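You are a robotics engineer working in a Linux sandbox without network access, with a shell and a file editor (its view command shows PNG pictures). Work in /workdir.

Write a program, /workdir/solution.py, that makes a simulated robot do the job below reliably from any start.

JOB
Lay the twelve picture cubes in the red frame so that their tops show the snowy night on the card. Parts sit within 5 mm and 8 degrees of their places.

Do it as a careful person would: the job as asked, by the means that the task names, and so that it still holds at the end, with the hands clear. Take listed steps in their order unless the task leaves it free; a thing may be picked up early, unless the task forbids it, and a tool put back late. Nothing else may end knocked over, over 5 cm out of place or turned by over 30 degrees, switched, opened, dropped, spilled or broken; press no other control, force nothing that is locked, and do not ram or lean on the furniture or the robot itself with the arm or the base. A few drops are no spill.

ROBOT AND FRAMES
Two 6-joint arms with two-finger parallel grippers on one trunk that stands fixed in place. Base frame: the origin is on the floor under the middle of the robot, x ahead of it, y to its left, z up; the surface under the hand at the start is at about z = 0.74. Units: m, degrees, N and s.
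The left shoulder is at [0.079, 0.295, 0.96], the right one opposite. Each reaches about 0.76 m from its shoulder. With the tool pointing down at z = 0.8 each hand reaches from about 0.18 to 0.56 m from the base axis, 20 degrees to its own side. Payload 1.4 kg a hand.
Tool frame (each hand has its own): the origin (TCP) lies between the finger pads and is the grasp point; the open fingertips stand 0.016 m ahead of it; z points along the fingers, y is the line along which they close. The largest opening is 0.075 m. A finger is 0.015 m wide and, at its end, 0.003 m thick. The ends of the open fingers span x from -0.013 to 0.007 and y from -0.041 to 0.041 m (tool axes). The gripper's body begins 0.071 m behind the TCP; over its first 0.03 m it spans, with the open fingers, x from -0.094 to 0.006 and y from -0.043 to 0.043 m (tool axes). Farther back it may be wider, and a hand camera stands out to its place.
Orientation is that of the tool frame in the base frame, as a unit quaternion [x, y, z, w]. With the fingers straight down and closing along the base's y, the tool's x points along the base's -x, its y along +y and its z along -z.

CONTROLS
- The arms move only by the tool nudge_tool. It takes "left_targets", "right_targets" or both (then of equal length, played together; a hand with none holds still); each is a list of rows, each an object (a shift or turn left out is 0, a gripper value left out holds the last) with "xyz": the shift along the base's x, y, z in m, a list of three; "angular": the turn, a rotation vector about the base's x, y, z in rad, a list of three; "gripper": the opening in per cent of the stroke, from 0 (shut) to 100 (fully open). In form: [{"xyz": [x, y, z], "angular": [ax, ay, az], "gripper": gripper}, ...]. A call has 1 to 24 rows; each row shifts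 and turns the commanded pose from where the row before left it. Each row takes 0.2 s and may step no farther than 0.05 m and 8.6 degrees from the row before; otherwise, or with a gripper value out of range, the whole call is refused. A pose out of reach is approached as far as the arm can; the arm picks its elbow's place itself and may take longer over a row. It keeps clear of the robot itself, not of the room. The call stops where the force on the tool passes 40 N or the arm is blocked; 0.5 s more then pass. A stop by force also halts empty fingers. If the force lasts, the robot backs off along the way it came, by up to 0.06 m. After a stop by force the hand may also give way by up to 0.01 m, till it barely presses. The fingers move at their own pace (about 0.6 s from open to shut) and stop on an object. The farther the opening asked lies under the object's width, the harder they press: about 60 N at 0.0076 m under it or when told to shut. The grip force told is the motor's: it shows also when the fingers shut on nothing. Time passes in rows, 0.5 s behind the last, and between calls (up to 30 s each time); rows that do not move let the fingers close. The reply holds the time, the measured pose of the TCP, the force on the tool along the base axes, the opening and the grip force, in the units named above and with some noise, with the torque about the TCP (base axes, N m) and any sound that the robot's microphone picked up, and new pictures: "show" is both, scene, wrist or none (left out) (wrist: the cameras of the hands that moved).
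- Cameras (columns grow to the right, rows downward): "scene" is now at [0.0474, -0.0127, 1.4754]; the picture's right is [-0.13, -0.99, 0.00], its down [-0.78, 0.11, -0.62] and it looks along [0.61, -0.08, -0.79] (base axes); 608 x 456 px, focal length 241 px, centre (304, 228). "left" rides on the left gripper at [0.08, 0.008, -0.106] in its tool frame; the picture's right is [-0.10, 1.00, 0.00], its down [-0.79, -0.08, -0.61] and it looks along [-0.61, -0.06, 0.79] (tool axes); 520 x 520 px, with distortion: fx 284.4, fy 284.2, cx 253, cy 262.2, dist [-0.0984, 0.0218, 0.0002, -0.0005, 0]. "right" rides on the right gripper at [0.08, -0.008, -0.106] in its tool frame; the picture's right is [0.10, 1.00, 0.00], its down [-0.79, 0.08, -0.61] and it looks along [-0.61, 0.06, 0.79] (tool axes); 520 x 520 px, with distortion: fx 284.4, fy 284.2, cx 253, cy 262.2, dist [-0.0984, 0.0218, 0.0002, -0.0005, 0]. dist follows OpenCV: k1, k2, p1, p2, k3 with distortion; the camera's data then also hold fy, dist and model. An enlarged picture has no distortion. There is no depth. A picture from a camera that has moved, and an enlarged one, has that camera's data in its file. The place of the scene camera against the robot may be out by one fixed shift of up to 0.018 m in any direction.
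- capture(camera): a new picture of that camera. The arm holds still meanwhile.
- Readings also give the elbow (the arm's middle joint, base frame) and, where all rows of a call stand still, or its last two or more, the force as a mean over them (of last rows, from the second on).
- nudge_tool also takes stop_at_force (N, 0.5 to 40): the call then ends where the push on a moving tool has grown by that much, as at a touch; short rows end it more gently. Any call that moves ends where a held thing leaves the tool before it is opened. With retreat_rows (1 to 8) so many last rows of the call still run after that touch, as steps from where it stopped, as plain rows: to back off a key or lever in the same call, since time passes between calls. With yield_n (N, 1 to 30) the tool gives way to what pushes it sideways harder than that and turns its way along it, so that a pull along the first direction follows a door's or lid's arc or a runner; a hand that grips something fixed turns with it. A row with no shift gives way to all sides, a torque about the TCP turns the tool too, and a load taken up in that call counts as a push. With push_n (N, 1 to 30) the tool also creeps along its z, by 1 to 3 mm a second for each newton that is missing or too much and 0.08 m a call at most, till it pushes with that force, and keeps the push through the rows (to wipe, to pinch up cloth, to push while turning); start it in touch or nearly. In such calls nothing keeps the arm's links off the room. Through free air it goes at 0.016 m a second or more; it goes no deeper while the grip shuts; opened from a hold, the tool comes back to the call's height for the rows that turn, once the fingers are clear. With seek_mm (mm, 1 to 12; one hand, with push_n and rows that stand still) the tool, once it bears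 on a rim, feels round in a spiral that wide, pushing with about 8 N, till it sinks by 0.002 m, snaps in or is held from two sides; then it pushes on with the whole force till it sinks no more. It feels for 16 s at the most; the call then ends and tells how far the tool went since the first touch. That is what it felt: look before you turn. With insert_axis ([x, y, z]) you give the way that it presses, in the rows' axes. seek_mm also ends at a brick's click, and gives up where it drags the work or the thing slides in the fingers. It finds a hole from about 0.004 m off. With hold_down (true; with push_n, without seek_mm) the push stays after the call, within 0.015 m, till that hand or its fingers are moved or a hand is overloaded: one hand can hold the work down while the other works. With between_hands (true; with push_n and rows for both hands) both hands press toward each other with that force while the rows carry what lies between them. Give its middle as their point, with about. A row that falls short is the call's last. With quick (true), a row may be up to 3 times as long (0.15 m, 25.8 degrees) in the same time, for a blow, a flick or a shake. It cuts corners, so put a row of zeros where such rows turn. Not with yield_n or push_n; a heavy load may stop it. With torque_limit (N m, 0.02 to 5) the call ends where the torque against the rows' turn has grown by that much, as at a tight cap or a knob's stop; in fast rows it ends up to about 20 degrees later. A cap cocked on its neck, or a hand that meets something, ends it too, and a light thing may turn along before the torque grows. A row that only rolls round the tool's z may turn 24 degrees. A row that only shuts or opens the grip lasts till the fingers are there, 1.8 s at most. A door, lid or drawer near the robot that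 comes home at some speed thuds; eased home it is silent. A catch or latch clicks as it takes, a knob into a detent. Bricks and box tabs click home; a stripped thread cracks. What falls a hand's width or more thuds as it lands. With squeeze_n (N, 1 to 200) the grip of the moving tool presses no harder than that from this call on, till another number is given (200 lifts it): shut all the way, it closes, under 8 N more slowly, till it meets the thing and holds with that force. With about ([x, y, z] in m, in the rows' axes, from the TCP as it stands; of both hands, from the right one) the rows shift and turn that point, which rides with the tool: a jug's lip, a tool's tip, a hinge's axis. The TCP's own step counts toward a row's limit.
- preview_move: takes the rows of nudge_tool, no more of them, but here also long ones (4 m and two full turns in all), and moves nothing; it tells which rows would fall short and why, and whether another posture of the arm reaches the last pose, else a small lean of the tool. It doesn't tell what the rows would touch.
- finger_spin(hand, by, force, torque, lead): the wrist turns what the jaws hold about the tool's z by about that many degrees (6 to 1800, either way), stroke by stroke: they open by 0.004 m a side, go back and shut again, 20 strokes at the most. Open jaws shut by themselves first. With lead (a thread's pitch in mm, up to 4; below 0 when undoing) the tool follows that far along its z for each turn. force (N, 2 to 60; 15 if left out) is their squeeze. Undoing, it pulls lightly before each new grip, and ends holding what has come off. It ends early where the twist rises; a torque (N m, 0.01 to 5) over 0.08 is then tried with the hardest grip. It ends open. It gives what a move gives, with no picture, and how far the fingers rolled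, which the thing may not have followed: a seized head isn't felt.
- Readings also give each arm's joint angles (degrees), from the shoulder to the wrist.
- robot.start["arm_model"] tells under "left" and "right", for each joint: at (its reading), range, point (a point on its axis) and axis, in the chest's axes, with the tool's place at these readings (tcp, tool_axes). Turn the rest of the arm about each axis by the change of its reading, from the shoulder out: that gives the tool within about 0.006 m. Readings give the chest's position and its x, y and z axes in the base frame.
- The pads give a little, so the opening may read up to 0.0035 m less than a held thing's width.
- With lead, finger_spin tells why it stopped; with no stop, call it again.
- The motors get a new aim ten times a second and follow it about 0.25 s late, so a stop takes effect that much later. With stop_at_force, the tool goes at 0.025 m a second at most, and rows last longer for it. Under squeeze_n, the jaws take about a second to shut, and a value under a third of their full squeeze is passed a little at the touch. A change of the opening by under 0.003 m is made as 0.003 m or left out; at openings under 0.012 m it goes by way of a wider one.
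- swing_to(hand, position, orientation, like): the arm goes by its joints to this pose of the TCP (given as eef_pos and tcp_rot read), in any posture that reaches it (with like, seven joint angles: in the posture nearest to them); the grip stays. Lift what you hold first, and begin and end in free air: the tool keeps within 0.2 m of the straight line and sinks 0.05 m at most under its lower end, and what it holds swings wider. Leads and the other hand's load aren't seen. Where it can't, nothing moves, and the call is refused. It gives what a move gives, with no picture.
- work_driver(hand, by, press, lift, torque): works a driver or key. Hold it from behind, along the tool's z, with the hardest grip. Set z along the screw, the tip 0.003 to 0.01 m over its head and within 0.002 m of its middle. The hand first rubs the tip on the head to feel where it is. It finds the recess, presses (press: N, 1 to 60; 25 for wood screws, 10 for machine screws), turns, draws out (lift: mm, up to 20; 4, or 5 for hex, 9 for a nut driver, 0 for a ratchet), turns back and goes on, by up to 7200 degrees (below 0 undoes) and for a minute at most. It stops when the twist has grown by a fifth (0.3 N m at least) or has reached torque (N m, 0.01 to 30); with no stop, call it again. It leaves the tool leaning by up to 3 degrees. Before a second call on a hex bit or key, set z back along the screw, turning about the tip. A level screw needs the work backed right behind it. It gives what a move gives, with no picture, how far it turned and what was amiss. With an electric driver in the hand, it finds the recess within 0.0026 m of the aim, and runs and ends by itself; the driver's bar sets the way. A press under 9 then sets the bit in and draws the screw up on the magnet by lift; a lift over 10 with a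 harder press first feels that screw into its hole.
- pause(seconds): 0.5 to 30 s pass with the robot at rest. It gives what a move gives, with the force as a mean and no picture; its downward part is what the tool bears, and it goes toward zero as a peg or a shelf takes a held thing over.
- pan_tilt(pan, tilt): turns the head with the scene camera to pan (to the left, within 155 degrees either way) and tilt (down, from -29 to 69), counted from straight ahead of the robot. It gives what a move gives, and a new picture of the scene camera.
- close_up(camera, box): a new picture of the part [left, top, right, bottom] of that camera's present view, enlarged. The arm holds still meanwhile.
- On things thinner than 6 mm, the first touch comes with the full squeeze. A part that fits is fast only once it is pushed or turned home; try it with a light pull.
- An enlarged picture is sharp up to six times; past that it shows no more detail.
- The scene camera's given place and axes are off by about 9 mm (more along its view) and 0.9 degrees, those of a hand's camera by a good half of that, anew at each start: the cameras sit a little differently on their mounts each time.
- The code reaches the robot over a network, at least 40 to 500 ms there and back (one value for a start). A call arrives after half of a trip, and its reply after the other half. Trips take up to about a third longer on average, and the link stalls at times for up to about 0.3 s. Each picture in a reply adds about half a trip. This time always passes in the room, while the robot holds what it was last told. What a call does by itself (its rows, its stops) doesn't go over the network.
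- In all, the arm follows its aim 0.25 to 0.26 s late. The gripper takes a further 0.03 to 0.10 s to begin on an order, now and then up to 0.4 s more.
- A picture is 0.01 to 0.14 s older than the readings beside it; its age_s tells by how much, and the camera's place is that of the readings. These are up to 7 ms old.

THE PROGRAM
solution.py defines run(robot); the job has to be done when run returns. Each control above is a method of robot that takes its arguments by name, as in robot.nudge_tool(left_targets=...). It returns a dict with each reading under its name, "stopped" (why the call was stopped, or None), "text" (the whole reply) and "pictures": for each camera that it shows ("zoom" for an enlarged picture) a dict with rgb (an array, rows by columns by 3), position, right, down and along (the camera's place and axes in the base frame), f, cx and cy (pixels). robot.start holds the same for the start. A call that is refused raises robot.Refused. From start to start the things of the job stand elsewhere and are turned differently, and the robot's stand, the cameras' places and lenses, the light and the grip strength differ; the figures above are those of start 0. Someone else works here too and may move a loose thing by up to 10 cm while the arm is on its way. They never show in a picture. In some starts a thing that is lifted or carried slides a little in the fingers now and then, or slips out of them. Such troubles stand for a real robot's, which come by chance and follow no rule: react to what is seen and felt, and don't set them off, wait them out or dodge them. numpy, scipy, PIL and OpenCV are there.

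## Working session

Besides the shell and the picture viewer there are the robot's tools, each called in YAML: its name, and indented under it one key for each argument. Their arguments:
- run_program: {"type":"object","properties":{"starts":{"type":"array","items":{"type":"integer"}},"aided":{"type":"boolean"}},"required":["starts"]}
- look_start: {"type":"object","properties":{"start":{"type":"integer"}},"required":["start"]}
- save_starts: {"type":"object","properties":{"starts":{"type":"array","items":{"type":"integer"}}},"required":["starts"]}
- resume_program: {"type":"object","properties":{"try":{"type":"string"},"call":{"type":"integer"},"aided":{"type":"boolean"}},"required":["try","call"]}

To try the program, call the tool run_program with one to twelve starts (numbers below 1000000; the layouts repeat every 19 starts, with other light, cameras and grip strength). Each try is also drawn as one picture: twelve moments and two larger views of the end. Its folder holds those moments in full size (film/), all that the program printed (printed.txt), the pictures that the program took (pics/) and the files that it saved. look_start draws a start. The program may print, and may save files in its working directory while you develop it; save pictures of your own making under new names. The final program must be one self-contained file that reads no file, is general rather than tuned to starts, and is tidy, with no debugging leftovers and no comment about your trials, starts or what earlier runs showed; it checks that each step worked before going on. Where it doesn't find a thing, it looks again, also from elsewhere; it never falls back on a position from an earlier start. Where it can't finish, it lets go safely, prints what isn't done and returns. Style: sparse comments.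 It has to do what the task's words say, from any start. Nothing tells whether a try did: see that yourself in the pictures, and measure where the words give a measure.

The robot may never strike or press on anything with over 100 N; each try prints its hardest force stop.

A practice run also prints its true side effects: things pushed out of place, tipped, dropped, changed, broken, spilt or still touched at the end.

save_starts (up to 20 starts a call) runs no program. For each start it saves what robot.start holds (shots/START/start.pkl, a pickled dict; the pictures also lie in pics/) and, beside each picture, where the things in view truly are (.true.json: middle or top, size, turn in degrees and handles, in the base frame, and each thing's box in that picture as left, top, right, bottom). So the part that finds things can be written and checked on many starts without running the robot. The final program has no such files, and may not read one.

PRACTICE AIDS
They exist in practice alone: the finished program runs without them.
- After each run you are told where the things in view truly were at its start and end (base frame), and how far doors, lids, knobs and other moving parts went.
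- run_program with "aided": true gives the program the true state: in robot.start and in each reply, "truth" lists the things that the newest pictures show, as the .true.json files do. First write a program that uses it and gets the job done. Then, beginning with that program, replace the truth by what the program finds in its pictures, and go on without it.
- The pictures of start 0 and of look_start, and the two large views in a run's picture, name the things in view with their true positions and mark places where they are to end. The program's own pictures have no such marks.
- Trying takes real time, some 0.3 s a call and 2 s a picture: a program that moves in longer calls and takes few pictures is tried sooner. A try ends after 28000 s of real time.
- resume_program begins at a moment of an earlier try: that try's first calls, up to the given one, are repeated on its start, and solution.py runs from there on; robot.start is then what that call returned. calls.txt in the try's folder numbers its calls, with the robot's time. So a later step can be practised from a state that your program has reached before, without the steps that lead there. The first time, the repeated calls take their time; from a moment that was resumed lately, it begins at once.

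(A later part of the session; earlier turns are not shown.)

```bash
cd /workdir && cat src/a_geom.py src/c_arm.py src/d_plan.py src/z_dev.py build.py
```

```text
"""Lays the twelve picture cubes in the red frame so that their tops show the card."""
import itertools
import math

import cv2
import numpy as np
from scipy.optimize import least_squares
from scipy.spatial.transform import Rotation

TABLE = 0.74
EDGE = 0.04
HALF = EDGE / 2
COLS, ROWS = 4, 3
# The frame's x runs along its long side, its y away from the label.
OUTER = np.array([0.0935, 0.0735])
INNER = np.array([0.0815, 0.0615])
FLOOR, RIM, CHAMFER = 0.009, 0.024, 0.0025
CARD_PICTURE = np.array([0.265, 0.199])
# A box round the card and its stand, in the frame of its picture.
CARD_MIDDLE, CARD_HALF = np.array([0, 0.015, -0.06]), np.array([0.151, 0.134, 0.06])
TILE_PX, SMALL_PX = 80, 32
MM = 0.001
DEG = math.pi / 180
EX, EY, EZ = np.eye(3)


class Trouble(Exception):
    """A step did not work out; the table has to be looked over again."""


# ---------------------------------------------------------------- geometry

def rot(v):
    return Rotation.from_rotvec(v).as_matrix()


def rotvec(R):
    return Rotation.from_matrix(R).as_rotvec()


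def spin(axis, angle):
    angle = np.asarray(angle, float)
    i, j = (axis + 1) % 3, (axis + 2) % 3
    R = np.zeros(angle.shape + (3, 3))
    R[..., axis, axis] = 1
    R[..., i, i] = R[..., j, j] = np.cos(angle)
    R[..., j, i] = np.sin(angle)
    R[..., i, j] = -np.sin(angle)
    return R


def pose(R=np.eye(3), p=(0, 0, 0)):
    R, p = np.asarray(R, float), np.asarray(p, float)
    T = np.zeros(np.broadcast_shapes(R.shape[:-2], p.shape[:-1]) + (4, 4))
    T[..., :3, :3], T[..., :3, 3], T[..., 3, 3] = R, p, 1
    return T


def inv(T):
    R = np.swapaxes(T[..., :3, :3], -1, -2)
    return pose(R, -(R @ T[..., :3, 3:])[..., 0])


def apply(T, P):
    P = np.asarray(P, float)
    if P.ndim == 1:
        return T[..., :3, :3] @ P + T[..., :3, 3]
    return P @ np.swapaxes(T[..., :3, :3], -1, -2) + T[..., None, :3, 3]


def moved(T, shift=(0, 0, 0), turn=(0, 0, 0)):
    return pose(rot(turn) @ T[..., :3, :3], T[..., :3, 3] + shift)


def raised(T, height):
    return moved(T, height * EZ)


def offset(A, B):
    """Shift and turn that take pose A to pose B."""
    return np.r_[B[:3, 3] - A[:3, 3], rotvec(B[:3, :3] @ A[:3, :3].T)]


def norm(v):
    return np.linalg.norm(v, axis=-1)


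def unit(v):
    return v / np.maximum(norm(v), 1e-12)[..., None]


def grid(*axes):
    return np.stack(np.meshgrid(*axes, indexing="ij"), -1).reshape(-1, len(axes))


def span(half, step):
    n = int(round(half / step))
    return np.arange(-n, n + 1) * step


def far_apart(points, count, first=0):
    chosen = [first]
    while len(chosen) < min(count, len(points)):
        chosen.append(int(norm(points[:, None] - points[chosen]).min(1).argmax()))
    return chosen


def yaw_of(T):
    return math.atan2(T[1, 0], T[0, 0])


def flat_poses(xy_yaw, z):
    a = np.asarray(xy_yaw, float)
    return pose(spin(2, a[..., 2]), np.concatenate([a[..., :2], np.full_like(a[..., :1], z)], -1))


TURNS = np.round(Rotation.create_group("O").as_matrix())
FACES = np.array([spin(2, 0), spin(0, math.pi)] + [spin(2, k * math.pi / 2) @ spin(0, math.pi / 2)
                                                   for k in range(4)]).round()


def upright(T):
    """The same cube, with its axes renamed so that z is the one nearest to up."""
    R = T[:3, :3] @ TURNS
    return pose(R[np.argmax(R[:, 2, 2] + 1e-3 * R[:, 0, 0])], T[:3, 3])


def named_like(T, other):
    """The same cube, with its axes renamed to lie nearest to those of another pose."""
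    R = T[:3, :3] @ TURNS
    return pose(R[np.argmax((R * other[:3, :3]).sum((1, 2)))], T[:3, 3])


def lean(T):
    return math.acos(min(1.0, np.abs(T[2, :3]).max()))


def levelled(T, z):
    """The nearest pose of a cube that lies flat with its middle at height z."""
    U = upright(T)
    return named_like(flat_poses([U[0, 3], U[1, 3], yaw_of(U)], z), T)


def box_corners(half):
    return grid(*[(-h, h) for h in half])


def box_distance(P, T, half):
    d = np.abs((P - T[:3, 3]) @ T[:3, :3]) - half
    return norm(np.maximum(d, 0)) + np.minimum(d.max(-1), 0)


def hidden(eye, P, cubes):
    """Which points are behind one of the cubes, seen from the eye."""
    out = np.zeros(len(P), bool)
    for T in cubes:
        o = (eye - T[:3, 3]) @ T[:3, :3]
        d = (P - eye) @ T[:3, :3] + 1e-12
        a, b = (-HALF - MM - o) / d, (HALF + MM - o) / d
        near, far = np.minimum(a, b).max(1), np.maximum(a, b).min(1)
        out |= (near < far) & (near > 0) & ((1 - near) * norm(d) > 4 * MM)
    return out


# ---------------------------------------------------------------- the arms

LOW = np.radians([-148, -88, 2, -88, 2, -118])
HIGH = np.radians([173, 118, 175, 88, 178, 118])
UPPER_ARM, FOREARM, STRAIGHT = 0.264, math.hypot(0.06, 0.245), math.atan2(0.06, 0.245)
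PARK = np.radians([-8, -25, 85, 65, 90, 0])
STROKE = 0.075
# How far friction makes each joint trail its aim, and a fading to and fro that works it loose.
LAG = np.radians([0.3, 0.8, 0.65, 0.5, 0.45, 0.4])
ROCKING = np.outer([2.4, -2.1, 1.8, -1.5, 1.2, -0.9, 0.6, -0.3, 0], LAG * (1.4, 1, -1, 1, 1, 1))
# Tool frame: the middle of a finger's end, and per height along a finger its back edge and its thickness.
TIP = np.array([-0.0005, 0, 0.016])
FINGER = np.array([(16, -6, 3), (8, -12, 4.5), (0, -18, 5.5), (-10, -27, 7), (-20, -35, 10), (-30, -44, 14),
                   (-42, -65, 21), (-53, -96, 28), (-70, -96, 28)]) * MM


def links(side, q):
    q = np.moveaxis(np.asarray(q, float), -1, 0)
    steps = [pose(spin(2, -side * q[0]), (0.06, 0.3 * side, 0.96)), pose(spin(1, q[1]), (0.02, 0, 0)),
             pose(spin(1, q[2]), (0, 0, UPPER_ARM)), pose(spin(1, q[3]), (-0.06, 0, 0.245)),
             pose(spin(0, -side * q[4]), (0, 0, 0.074)), pose(spin(1, q[5])),
             pose(spin(0, side * math.pi / 2), (0.044, -side * 0.1663, 0))]
    return list(itertools.accumulate(steps, np.matmul))


def tool_pose(side, q):
    return links(side, q)[-1]


def joints(side, T):
    """Joint angles for tool poses; an arm that would be too short is given straight."""
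    W = apply(T, (-0.044, 0, -0.1663)) - (0.06, 0.3 * side, 0.96)
    heading = np.arctan2(W[..., 1], W[..., 0])
    R = spin(2, -heading) @ T[..., :3, :3]
    pitch = np.arctan2(R[..., 0, 2], R[..., 2, 2]) % (2 * math.pi)
    swing = np.arccos(np.clip(-side * R[..., 1, 2], -1, 1))
    u = np.hypot(W[..., 0], W[..., 1]) - 0.02 - 0.074 * np.sin(pitch)
    v = W[..., 2] - 0.074 * np.cos(pitch)
    bend = np.arccos(np.clip((u * u + v * v - UPPER_ARM ** 2 - FOREARM ** 2) / (2 * UPPER_ARM * FOREARM), -1, 1))
    shoulder = np.arctan2(u, v) - np.arctan2(FOREARM * np.sin(bend), UPPER_ARM + FOREARM * np.cos(bend))
    x = (spin(0, side * swing) @ spin(1, -pitch) @ R)[..., 0]
    return np.stack([-side * heading, shoulder, bend + STRAIGHT, pitch - shoulder - bend - STRAIGHT, swing,
                     np.arctan2(-x[..., 2], x[..., 0])], -1)


def attitude(yaw, pitch):
    """The tool pointing down, turned by yaw, then pitched so that its camera comes down."""
    return spin(2, yaw) @ np.diag([-1.0, 1, -1]) @ spin(1, -np.asarray(pitch))


def finger_points(opening):
    """Points on the fingers, by finger and height."""
    return np.array([[grid(np.linspace(back, 0.006, 3), sign * (opening / 2 + np.array([0, thick])), [z])
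                      for z, back, thick in FINGER] for sign in (-1, 1)])


def hand_balls(side, opening):
    """Balls (x, y, z, radius) that cover the hand, in the tool frame."""
    fingers = finger_points(opening).reshape(-1, 3)
    body = [(x, y, -80, 17) for x in (-80, -45, -9) for y in (-28, 0, 28)]
    rest = [(-44, 0, -118, 32), (-44, 0, -166, 58), (88, 8 * side, -117, 20), (55, 4 * side, -127, 14),
            (20, 0, -132, 14)]
    return np.vstack([np.c_[fingers, np.zeros(len(fingers))], np.array(body + rest) * MM])


class Arm:
    """One arm. Poses are true ones: the joints' offsets and their friction are allowed for in here."""

    def __init__(self, robot, name):
        self.robot, self.name, self.side = robot, name, 1 if name == "left" else -1
        self.bias = np.zeros(6)
        self.balance = 1.0
        self.cube = self.held = None
        self.take(robot.start)
        self.aim = self.read_pose
        self.mount = self.given_mount = inv(self.read_pose) @ camera_pose(self.picture)

    def take(self, reply):
        self.read_pose = pose(Rotation.from_quat(reply[self.name + "_tcp_rot"]).as_matrix(), reply[self.name + "_eef_pos"])
        self.read = joints(self.side, self.read_pose)
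        self.opening = reply[self.name + "_opening"]
        self.picture = reply.get("pictures", {}).get(self.name)

    @property
    def q(self):
        return self.read + self.bias

    @property
    def T(self):
        return tool_pose(self.side, self.q)

    @property
    def pinching(self):
        return EDGE - 0.005 < self.opening < EDGE + 0.004

    def room(self, q):
        """How far postures are from the joints' limits and from a straight elbow."""
        read = q - self.bias
        bend = np.minimum(q, read)[..., 2] - STRAIGHT
        return np.minimum(np.minimum(read - LOW, HIGH - read).min(-1), 0.5 * (bend - 10 * DEG))

    def view(self):
        if self.picture is None:
            self.picture = self.robot.capture(camera=self.name)["pictures"][self.name]
        view = View(self.picture, self.T @ self.mount, self.balance)
        parts = [finger[k:k + 2].reshape(-1, 3) for finger in finger_points(self.opening) for k in range(len(FINGER) - 1)]
        for part in parts + [grid((-0.094, 0.006), (-0.045, 0.045), (-0.062, -0.1))]:
            paint(view.free, view, apply(self.T, part), 0, 3)
        return view

    def send(self, aims, look=False, opening=None):
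        rows = []
        for a, b in zip([self.aim] + list(aims), aims):
            step = offset(a, b)
            count = int(max(norm(step[:3]) / 0.049, norm(step[3:]) / (8.5 * DEG))) + 1
            rows += [{"xyz": (step[:3] / count).tolist(), "angular": (step[3:] / count).tolist()} for _ in range(count)]
        if opening is not None:
            rows[0]["gripper"] = float(np.clip(100 * opening / STROKE, 0, 100))
        self.aim = aims[-1]
        for k in range(0, len(rows), 24):
            reply = self.robot.nudge_tool(**{self.name + "_targets": rows[k:k + 24]},
                                          **({"show": "wrist"} if look and k + 24 >= len(rows) else {}))
            self.take(reply)
            if reply["stopped"] or "out of reach" in reply["text"]:
                log('SHORT', [l for l in reply["text"].split('\n') if 'out of reach' in l])  #dev
                self.aim = self.read_pose
                if reply["stopped"] or norm(offset(self.aim, aims[-1])[:3]) > 0.012:
                    raise Trouble(f"the {self.name} arm was stopped: {reply['stopped'] or 'out of reach'}")
                return

    def follow(self, path, look=False, opening=None, exact=True, touching=False):
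        """Goes through postures, aiming ahead on the way; an exact move ends by rocking the joints into place."""
        aimed = path + LAG * np.clip(np.diff(np.vstack([self.q, path]), axis=0) / (0.15 * DEG), -1, 1)
        if exact:
            aimed = np.vstack([aimed, path[-1] + ROCKING])
        aimed = np.clip(aimed - self.bias, LOW + DEG, HIGH - DEG)
        aimed[:, 2] = np.maximum(aimed[:, 2], STRAIGHT + 6 * DEG)
        self.send(list(tool_pose(self.side, np.vstack([aimed, aimed[-1]]))), look, opening)
        log('move', self.name, want=path[-1] - self.bias, read=self.read, exact=exact, touching=touching)  #dev
        if exact and not touching:
            # What is left now is sag, which the next moves allow for.
            left = offset(self.aim, self.read_pose)
            left *= 0.5 / max(1, norm(left[:3]) / 0.008, norm(left[3:]) / (2 * DEG))
            self.aim = moved(self.aim, left[:3], left[3:])

    def line(self, T, step=0.015, **how):
        start = self.T
        d = offset(start, T)
        count = int(max(norm(d[:3]) / step, norm(d[3:]) / (4 * DEG))) + 1
        path = joints(self.side, np.array([moved(start, d[:3] * t, d[3:] * t) for t in np.arange(1, count + 1) / count]))
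        if self.room(path[-1]) < min(0, self.room(self.q)) - 2 * DEG:
            raise Trouble(f"out of the {self.name} arm's reach")
        self.follow(path, **how)

    def lift(self, height):
        """Goes up, and back toward the shoulder if the arm would be too short."""
        back = unit(((0.06, 0.3 * self.side, 0) - self.T[:3, 3]) * (1, 1, 0))
        ends = np.array([moved(self.T, height * EZ + d * back) for d in (0, 0.005, 0.01, 0.02, 0.04, -0.02, -0.04)])
        room = np.minimum(self.room(joints(self.side, ends)), 2 * DEG)
        self.line(ends[room.argmax()], 0.02, look=True, exact=False)

    def grip(self, opening, rows=3):
        self.send([self.aim] * rows, opening=opening)


def fingertips(view, opening):
    """Where the two fingers end, in the tool frame and in the picture. The view is in the tool frame."""
    tips = np.array([(0.005, sign * (opening / 2 + 0.0015), TIP[2]) for sign in (-1, 1)])
    found = []
    for tip in tips:
        uv = view.project(tip)
        up = unit(view.project(tip + MM * EZ) - uv)
        steps = span(0.018, 0.0001) * view.px_per_m(tip)
        at = uv + steps[:, None, None] * up + steps[:, None] * (-up[1], up[0])
        light = view.sample(at, view.rgb.max(-1))
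        dark = light < (np.percentile(light[:60], 5) + np.median(light[-60:])) / 2
        _, labels, stats, _ = cv2.connectedComponentsWithStats(dark.astype(np.uint8))
        finger = labels == 1 + stats[1:, cv2.CC_STAT_AREA].argmax()
        end = np.flatnonzero(finger.sum(1) > 12).max()
        found.append(at[end, round(np.flatnonzero(finger[end - 5]).mean())])
    return tips, np.array(found)


# ---------------------------------------------------------------- planning

HOVER = 0.07
DEPTH = 0.0095
MIDDLE = np.array([-0.003, 0, 0.011])
YAWS = np.arange(24) * 15 * DEG
AXES = np.vstack([np.eye(3), -np.eye(3)])
PLAY = 2 * INNER - EDGE * np.array([COLS, ROWS])
TRUNK = pose(p=(-0.05, 0, 0.6)), np.array([0.216, 0.436, 0.318])


class Cube:
    """If the tile is known, the pose's z face carries it. Blank marks the faces seen to carry none."""

    def __init__(self, T, tile):
        self.T, self.tile = T, tile
        self.seated = False
        self.blank, self.looks = np.zeros(len(FACES), bool), 0


def cell(tile):
    row, col = divmod(tile, COLS)
    return pose(p=((col - (COLS - 1) / 2) * EDGE, ((ROWS - 1) / 2 - row) * EDGE, FLOOR + HALF))


class Table:
    """What stands where."""

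    def __init__(self, frame, card, outline):
        self.frame, self.card, self.outline = frame, card, outline
        self.cubes = []
        self.failed = []

    def move_frame(self, F):
        for cube in self.cubes:
            if cube.seated:
                cube.T = F @ inv(self.frame) @ cube.T
        self.frame = F

    def boxes(self, skip=None):
        wall, middle = (OUTER - INNER) / 2, (OUTER + INNER) / 2
        out = [(c.T, HALF) for c in self.cubes if c is not skip]
        for sign in (-1, 1):
            out.append((self.frame @ pose(p=(sign * middle[0], 0, RIM / 2)), (wall[0], OUTER[1], RIM / 2)))
            out.append((self.frame @ pose(p=(0, sign * middle[1], RIM / 2)), (OUTER[0], wall[1], RIM / 2)))
        return out

    def gap(self, P, radius, skip=None):
        """For each set of balls, the least distance to anything (0.06 at most)."""
        sides = min(self.outline[:, 1].min(), -0.5), max(self.outline[:, 1].max(), 0.5)
        d = np.minimum(np.minimum(P[..., 1] - sides[0], sides[1] - P[..., 1]) - 0.01, P[..., 2] - TABLE)
        near = P[..., 0] - radius < 0.22
        d[near] = np.minimum(d[near], box_distance(P[near], *TRUNK))
        near = apply(inv(self.card), P)[..., 2] - radius < 0.07
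        d[near] = np.minimum(d[near], box_distance(P[near], self.card @ pose(p=CARD_MIDDLE), CARD_HALF) - 4 * MM)
        low = P[..., 2] - radius < TABLE + 0.13
        points, least = P[low], d[low]
        for T, half in self.boxes(skip):
            least = np.minimum(least, box_distance(points, T, half))
        d[low] = least
        return np.minimum((d - radius).min(-1), 0.06)

    def clearance(self, arm, q, opening, skip=None, held=None):
        frames = links(arm.side, q)
        balls = hand_balls(arm.side, opening)
        if held is not None:
            balls = np.vstack([balls, np.c_[apply(held, grid(*[span(HALF, HALF)] * 3)), np.zeros(27)]])
        limb = np.stack([frames[3][:, :3, 3] * t + frames[2][:, :3, 3] * (1 - t) for t in (0.25, 0.5, 0.75, 1)], 1)
        return self.gap(np.concatenate([apply(frames[-1], balls[:, :3]), limb], 1), np.r_[balls[:, 3], [0.05] * 4], skip)

    def effort(self, arm, tools, opening, skip, strict=1.0):
        """How awkward each tool pose is, with the way down to it; infinite if it can't be had."""
        q = joints(arm.side, tools)
        room = np.minimum(arm.room(q), arm.room(joints(arm.side, raised(tools, HOVER))))
        cost = np.full(room.shape, np.inf)
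        ok = room > strict * 4 * DEG
        gap = self.clearance(arm, q[ok], opening, skip)
        cost[ok] = np.where(gap > strict * 3 * MM, 2.5 * np.maximum(1 - gap / 0.014, 0) ** 2, np.inf)
        return cost + 1.5 * np.maximum(1 - room / (18 * DEG), 0) ** 2 + 1.5 * (1 + tools[..., 2, 2])

    def route(self, arm, goal, opening, skip=None):
        """Postures on a free way to the goal; the arm tucks in as far as it has to."""
        t = np.linspace(0, 1, 161)[:, None]
        for tuck in (0, 0.04, 0.08, 0.14, 0.25, 0.5, 1):
            path = arm.q + (goal - arm.q) * (t if tuck < 0.1 else np.clip(2 * t - 0.5, 0, 1))
            path[:, 1:4] += tuck * np.minimum(1, 4 * np.minimum(t, 1 - t)) * (PARK - path)[:, 1:4]
            gap = self.clearance(arm, path, opening, skip, arm.held)
            if gap.min() >= min(0.018, gap[0] - 2 * MM, gap[-1] - 2 * MM):
                return in_rows(arm, path)
        raise Trouble(f"no free way for the {arm.name} arm")

    def outlooks(self, arm, point, distances, pitches):
        """Postures, well clear of everything, in which the hand's camera has the point in view."""
        yaw, pitch, distance = grid(YAWS, np.radians(pitches), distances).T
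        R = attitude(yaw, pitch)
        sight = apply(arm.mount, distance[:, None] * (0, -math.sin(18 * DEG), math.cos(18 * DEG)))
        q = joints(arm.side, pose(R, point - (R @ sight[..., None])[..., 0]))
        q = q[arm.room(q) > 10 * DEG]
        return q[self.clearance(arm, q, STROKE) > 0.042]

    def free_spots(self, skip):
        spots = grid(np.arange(0.27, 0.56, 0.04), span(0.36, 0.04), [TABLE + HALF])
        gaps = self.gap(spots[:, None], np.zeros(1), skip)
        room = np.min([box_distance(spots, *box) for box in self.boxes(skip)], 0)
        inside = [cv2.pointPolygonTest(self.outline.astype(np.float32), tuple(p[:2]), True) for p in spots]
        spots = spots[(gaps > 0.019) & (room > 0.055) & (np.array(inside) > 0.08)]
        return spots[far_apart(spots, 36)] if len(spots) else spots


def in_rows(arm, path):
    T = tool_pose(arm.side, path)
    turn = norm(rotvec(T[1:, :3, :3] @ np.swapaxes(T[:-1, :3, :3], 1, 2)))
    length = np.r_[0, np.cumsum(np.maximum(norm(np.diff(T[:, :3, 3], axis=0)) / 0.036, turn / (6.5 * DEG)) + 1e-9)]
    count = int(length[-1]) + 2
    at = np.linspace(0, length[-1], count + 1)[1:]
    at[-2] = max(at[-2], length[-1] - 0.4)
    return np.stack([np.interp(at, length, angles) for angles in path.T], -1)


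def grip_poses(centre, yaw, pitch, shallow):
    """Tool poses that hold a flat cube by its middle, or by its top alone so as to reach in beside others."""
    R = attitude(yaw, pitch)
    if not shallow:
        return pose(R, centre - R @ MIDDLE)
    ahead, up = 0.005 * np.tan(pitch) - 0.002, HALF - DEPTH + 0.0055 * np.abs(np.sin(pitch))
    return pose(R, centre + np.stack([ahead * np.cos(yaw), ahead * np.sin(yaw), up], -1) - R @ TIP)


def turn_key(axis, pointer, steps):
    """Numbers a turn by the cube's axis that is nearest to one vector, and another one's angle about it."""
    k = np.argmax(axis @ AXES.T, -1)
    angle = np.arctan2((pointer * AXES[(k + 1) % 3]).sum(-1), (pointer * AXES[(k + 2) % 3]).sum(-1))
    return k * steps + np.round(angle * steps / (2 * math.pi) + 0.01).astype(int) % steps


def hold_key(R_cube, R_tool):
    R = np.swapaxes(R_cube, -1, -2) @ R_tool
    return turn_key(R[..., 1], R[..., 2], 36)


class Step:
    """Take the cube with this grasp (the tool in the cube's frame) to the tool pose `to`, or else to its cell."""

    def __init__(self, cost, arm, cube, grasp, opening, to=None):
        self.cost, self.arm, self.cube, self.grasp, self.opening, self.to = cost, arm, cube, grasp, opening, to


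class Planner:
    def __init__(self, table, arms, opening, twists=(0,)):
        self.table, self.arms, self.opening, self.twists = table, arms, opening, np.radians(twists)

    def picks(self, cube, shallow, twists=(0,)):
        """Grasps of the cube where it lies: the tool in the cube's frame, and the cost for each arm."""
        U = upright(cube.T)
        turn, pitch, twist = grid(YAWS[::6], np.arange(-40, 56, 5) * DEG, twists).T
        tools = U @ grip_poses(np.zeros(3), turn + twist, pitch, shallow)
        cost = np.array([self.table.effort(arm, tools, self.opening, cube) for arm in self.arms])
        for arm, tool in self.table.failed:
            alike = (tools[:, :3, :3] * tool[:3, :3]).sum((1, 2)) > 1 + 2 * math.cos(12 * DEG)
            cost[self.arms.index(arm)] += 1.5 * alike * (norm(tools[:, :3, 3] - tool[:3, 3]) < 0.025)
        return inv(cube.T) @ tools, cost + 6 * np.abs(twist)

    def into_cell(self, cube, grasps):
        tools = self.table.frame @ raised(cell(cube.tile), DEPTH + 0.014) @ grasps
        aslant = np.arccos(np.clip(-tools[:, 2, 2], -1, 1))
        return np.array([1.5 * self.table.effort(arm, tools, EDGE + 0.008, cube) + 8 * np.maximum(aslant - 22 * DEG, 0)
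                         for arm in self.arms])

    def direct(self, cube):
        if cube.tile is None or cube.T[2, 2] < 0.75:
            return None
        grasps, cost = self.picks(cube, True)
        cost = cost + self.into_cell(cube, grasps)
        a, g = np.unravel_index(cost.argmin(), cost.shape)
        return Step(cost[a, g], self.arms[a], cube, grasps[g], self.opening) if np.isfinite(cost[a, g]) else None

    def by_stages(self, cube, aside=False):
        """The first move of the cheapest series of moves over free spots of the table.

        It ends in the cube's cell, or just out of the way, or, if its tile is unknown, with an unseen face up.
        """
        spots = self.table.free_spots(cube)
        if not len(spots):
            return None
        spot, yaw, pitch = grid(range(len(spots)), YAWS, np.arange(-50, 61, 10) * DEG).T
        spot = spot.astype(int)
        # Beyond these pitches the hand would meet the table, so the cube is let go a little aslant.
        taken = np.clip(pitch, -32 * DEG, 50 * DEG)
        tools = grip_poses(spots[spot], yaw, taken, False)
        tools[:, 2, 3] += HALF * (np.cos(pitch - taken) + np.abs(np.sin(pitch - taken)) - 1)
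        effort = np.array([self.table.effort(arm, tools, self.opening, cube) for arm in self.arms])
        a, e = np.nonzero(np.isfinite(effort))
        lying = spin(2, yaw[e])[:, None] @ TURNS
        rests = spot[e, None] * 144 + turn_key(lying[..., 2, :], lying[..., 0, :], 24)
        holds = a[:, None] * 216 + hold_key(lying, attitude(yaw[e], pitch[e])[:, None])
        aslant = np.abs(pitch - taken)[e, None]
        far = 0.6 * norm(spots[spot[e]] - self.table.frame[:3, 3])[:, None]
        put, lift = 1.5 + effort[a, e, None] + 3 * aslant + far, np.where(aslant > 0, np.inf, effort[a, e, None])

        in_hand, at_rest = np.full(2 * 216, np.inf), np.full(len(spots) * 144, np.inf)
        if aside:
            at_rest[rests] = np.where(lying[..., 2, 2] > 0.9, 0, 1)
        elif cube.tile is None:
            at_rest[rests] = np.where((lying[..., 2, :] @ FACES[~cube.blank, :, 2].T).max(-1) > 0.9, 0, np.inf)
        else:
            grasps = grip_poses(np.zeros(3), *grid(YAWS[::6], np.arange(-30, 51, 10) * DEG).T, True)
            in_hand.reshape(2, -1)[:, hold_key(np.eye(3), grasps[:, :3, :3])] = self.into_cell(cube, grasps)
            np.minimum.at(at_rest, rests, np.where(lying[..., 2, 2] > 0.9, lift + in_hand[holds], np.inf))
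        for _ in range(4):
            total = put + at_rest[rests]
            in_hand[:] = np.inf
            np.minimum.at(in_hand, holds, total)
            np.minimum.at(at_rest, rests, lift + in_hand[holds])

        (deep, deep_cost), (shallow, shallow_cost) = (self.picks(cube, s, self.twists) for s in (False, True))
        grasps, cost = np.concatenate([deep, shallow]), np.hstack([deep_cost, shallow_cost + 1.2])
        keys = np.arange(2)[:, None] * 216 + hold_key(np.eye(3), grasps[:, :3, :3])
        cost = cost + in_hand[keys]
        k, g = np.unravel_index(cost.argmin(), cost.shape)
        if not np.isfinite(cost[k, g]):
            return None
        way = 0.6 * norm(spots[spot[e]] - cube.T[:3, 3])[:, None]
        best = np.where(holds == keys[k, g], total + way, np.inf).min(1).argmin()
        return Step(cost[k, g], self.arms[k], cube, grasps[g], self.opening, tools[e[best]])


import pickle, time, traceback
LOG = []
REC = None
def log(*a, **k):
    n = len(REC.log) - 1 if REC else 0
    a = tuple(str(x) if isinstance(x, Exception) else x for x in a); LOG.append((n, a, k))
    if k: return
    def f(x):
        if isinstance(x, np.ndarray):
            if x.shape == (6,) and a[0] != 'calib': x = x / np.r_[[MM] * 3, [DEG] * 3]; return np.array2string(x, precision=1, suppress_small=True, max_line_width=300)
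            return np.array2string(x, precision=4 if np.abs(x).max() < 0.7 else 1, suppress_small=True, max_line_width=300)
        return str(x)
    with open('dev.txt', 'a') as o: print(n, *map(f, a), file=o)
class Rec:
    def __init__(s, robot):
        s._r = robot; s.start = robot.start; s.Refused = robot.Refused; s.log = [('start', {}, s.strip(robot.start))]
    def strip(s, r):
        return {**r, 'pictures': {c: {k: v for k, v in p.items() if k != 'rgb'} for c, p in r.get('pictures', {}).items()}}
    def __getattr__(s, n):
        f = getattr(s._r, n)
        def g(**kw):
            r = f(**kw); s.log.append((n, kw, s.strip(r))); return r
        return g
_run = run
def run(robot):
    global REC
    REC = Rec(robot)
    try: _run(REC)
    except Exception: print(traceback.format_exc()[-900:])
    finally:
        pickle.dump(REC.log, open('log.pkl', 'wb')); pickle.dump(LOG, open('dev.pkl', 'wb'))
        print('troubles:', [(n, (str(a[1]).split('): ')[-1])[:34]) for n, a, k in LOG if a[0] == 'TROUBLE'], 'cpu', round(time.process_time()))
import sys,re
parts=['a_geom','b_vision','c_arm','d_plan','e_task']
s=''.join(open(f'/workdir/src/{p}.py').read() for p in parts)
if 'final' in sys.argv: s=''.join(l for l in s.splitlines(True) if not l.rstrip().endswith('#dev'))
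else: s+=open('/workdir/src/z_dev.py').read()
compile(s,'solution.py','exec')
open('/workdir/solution.py','w').write(s);print(len(s.splitlines()),'lines')
```

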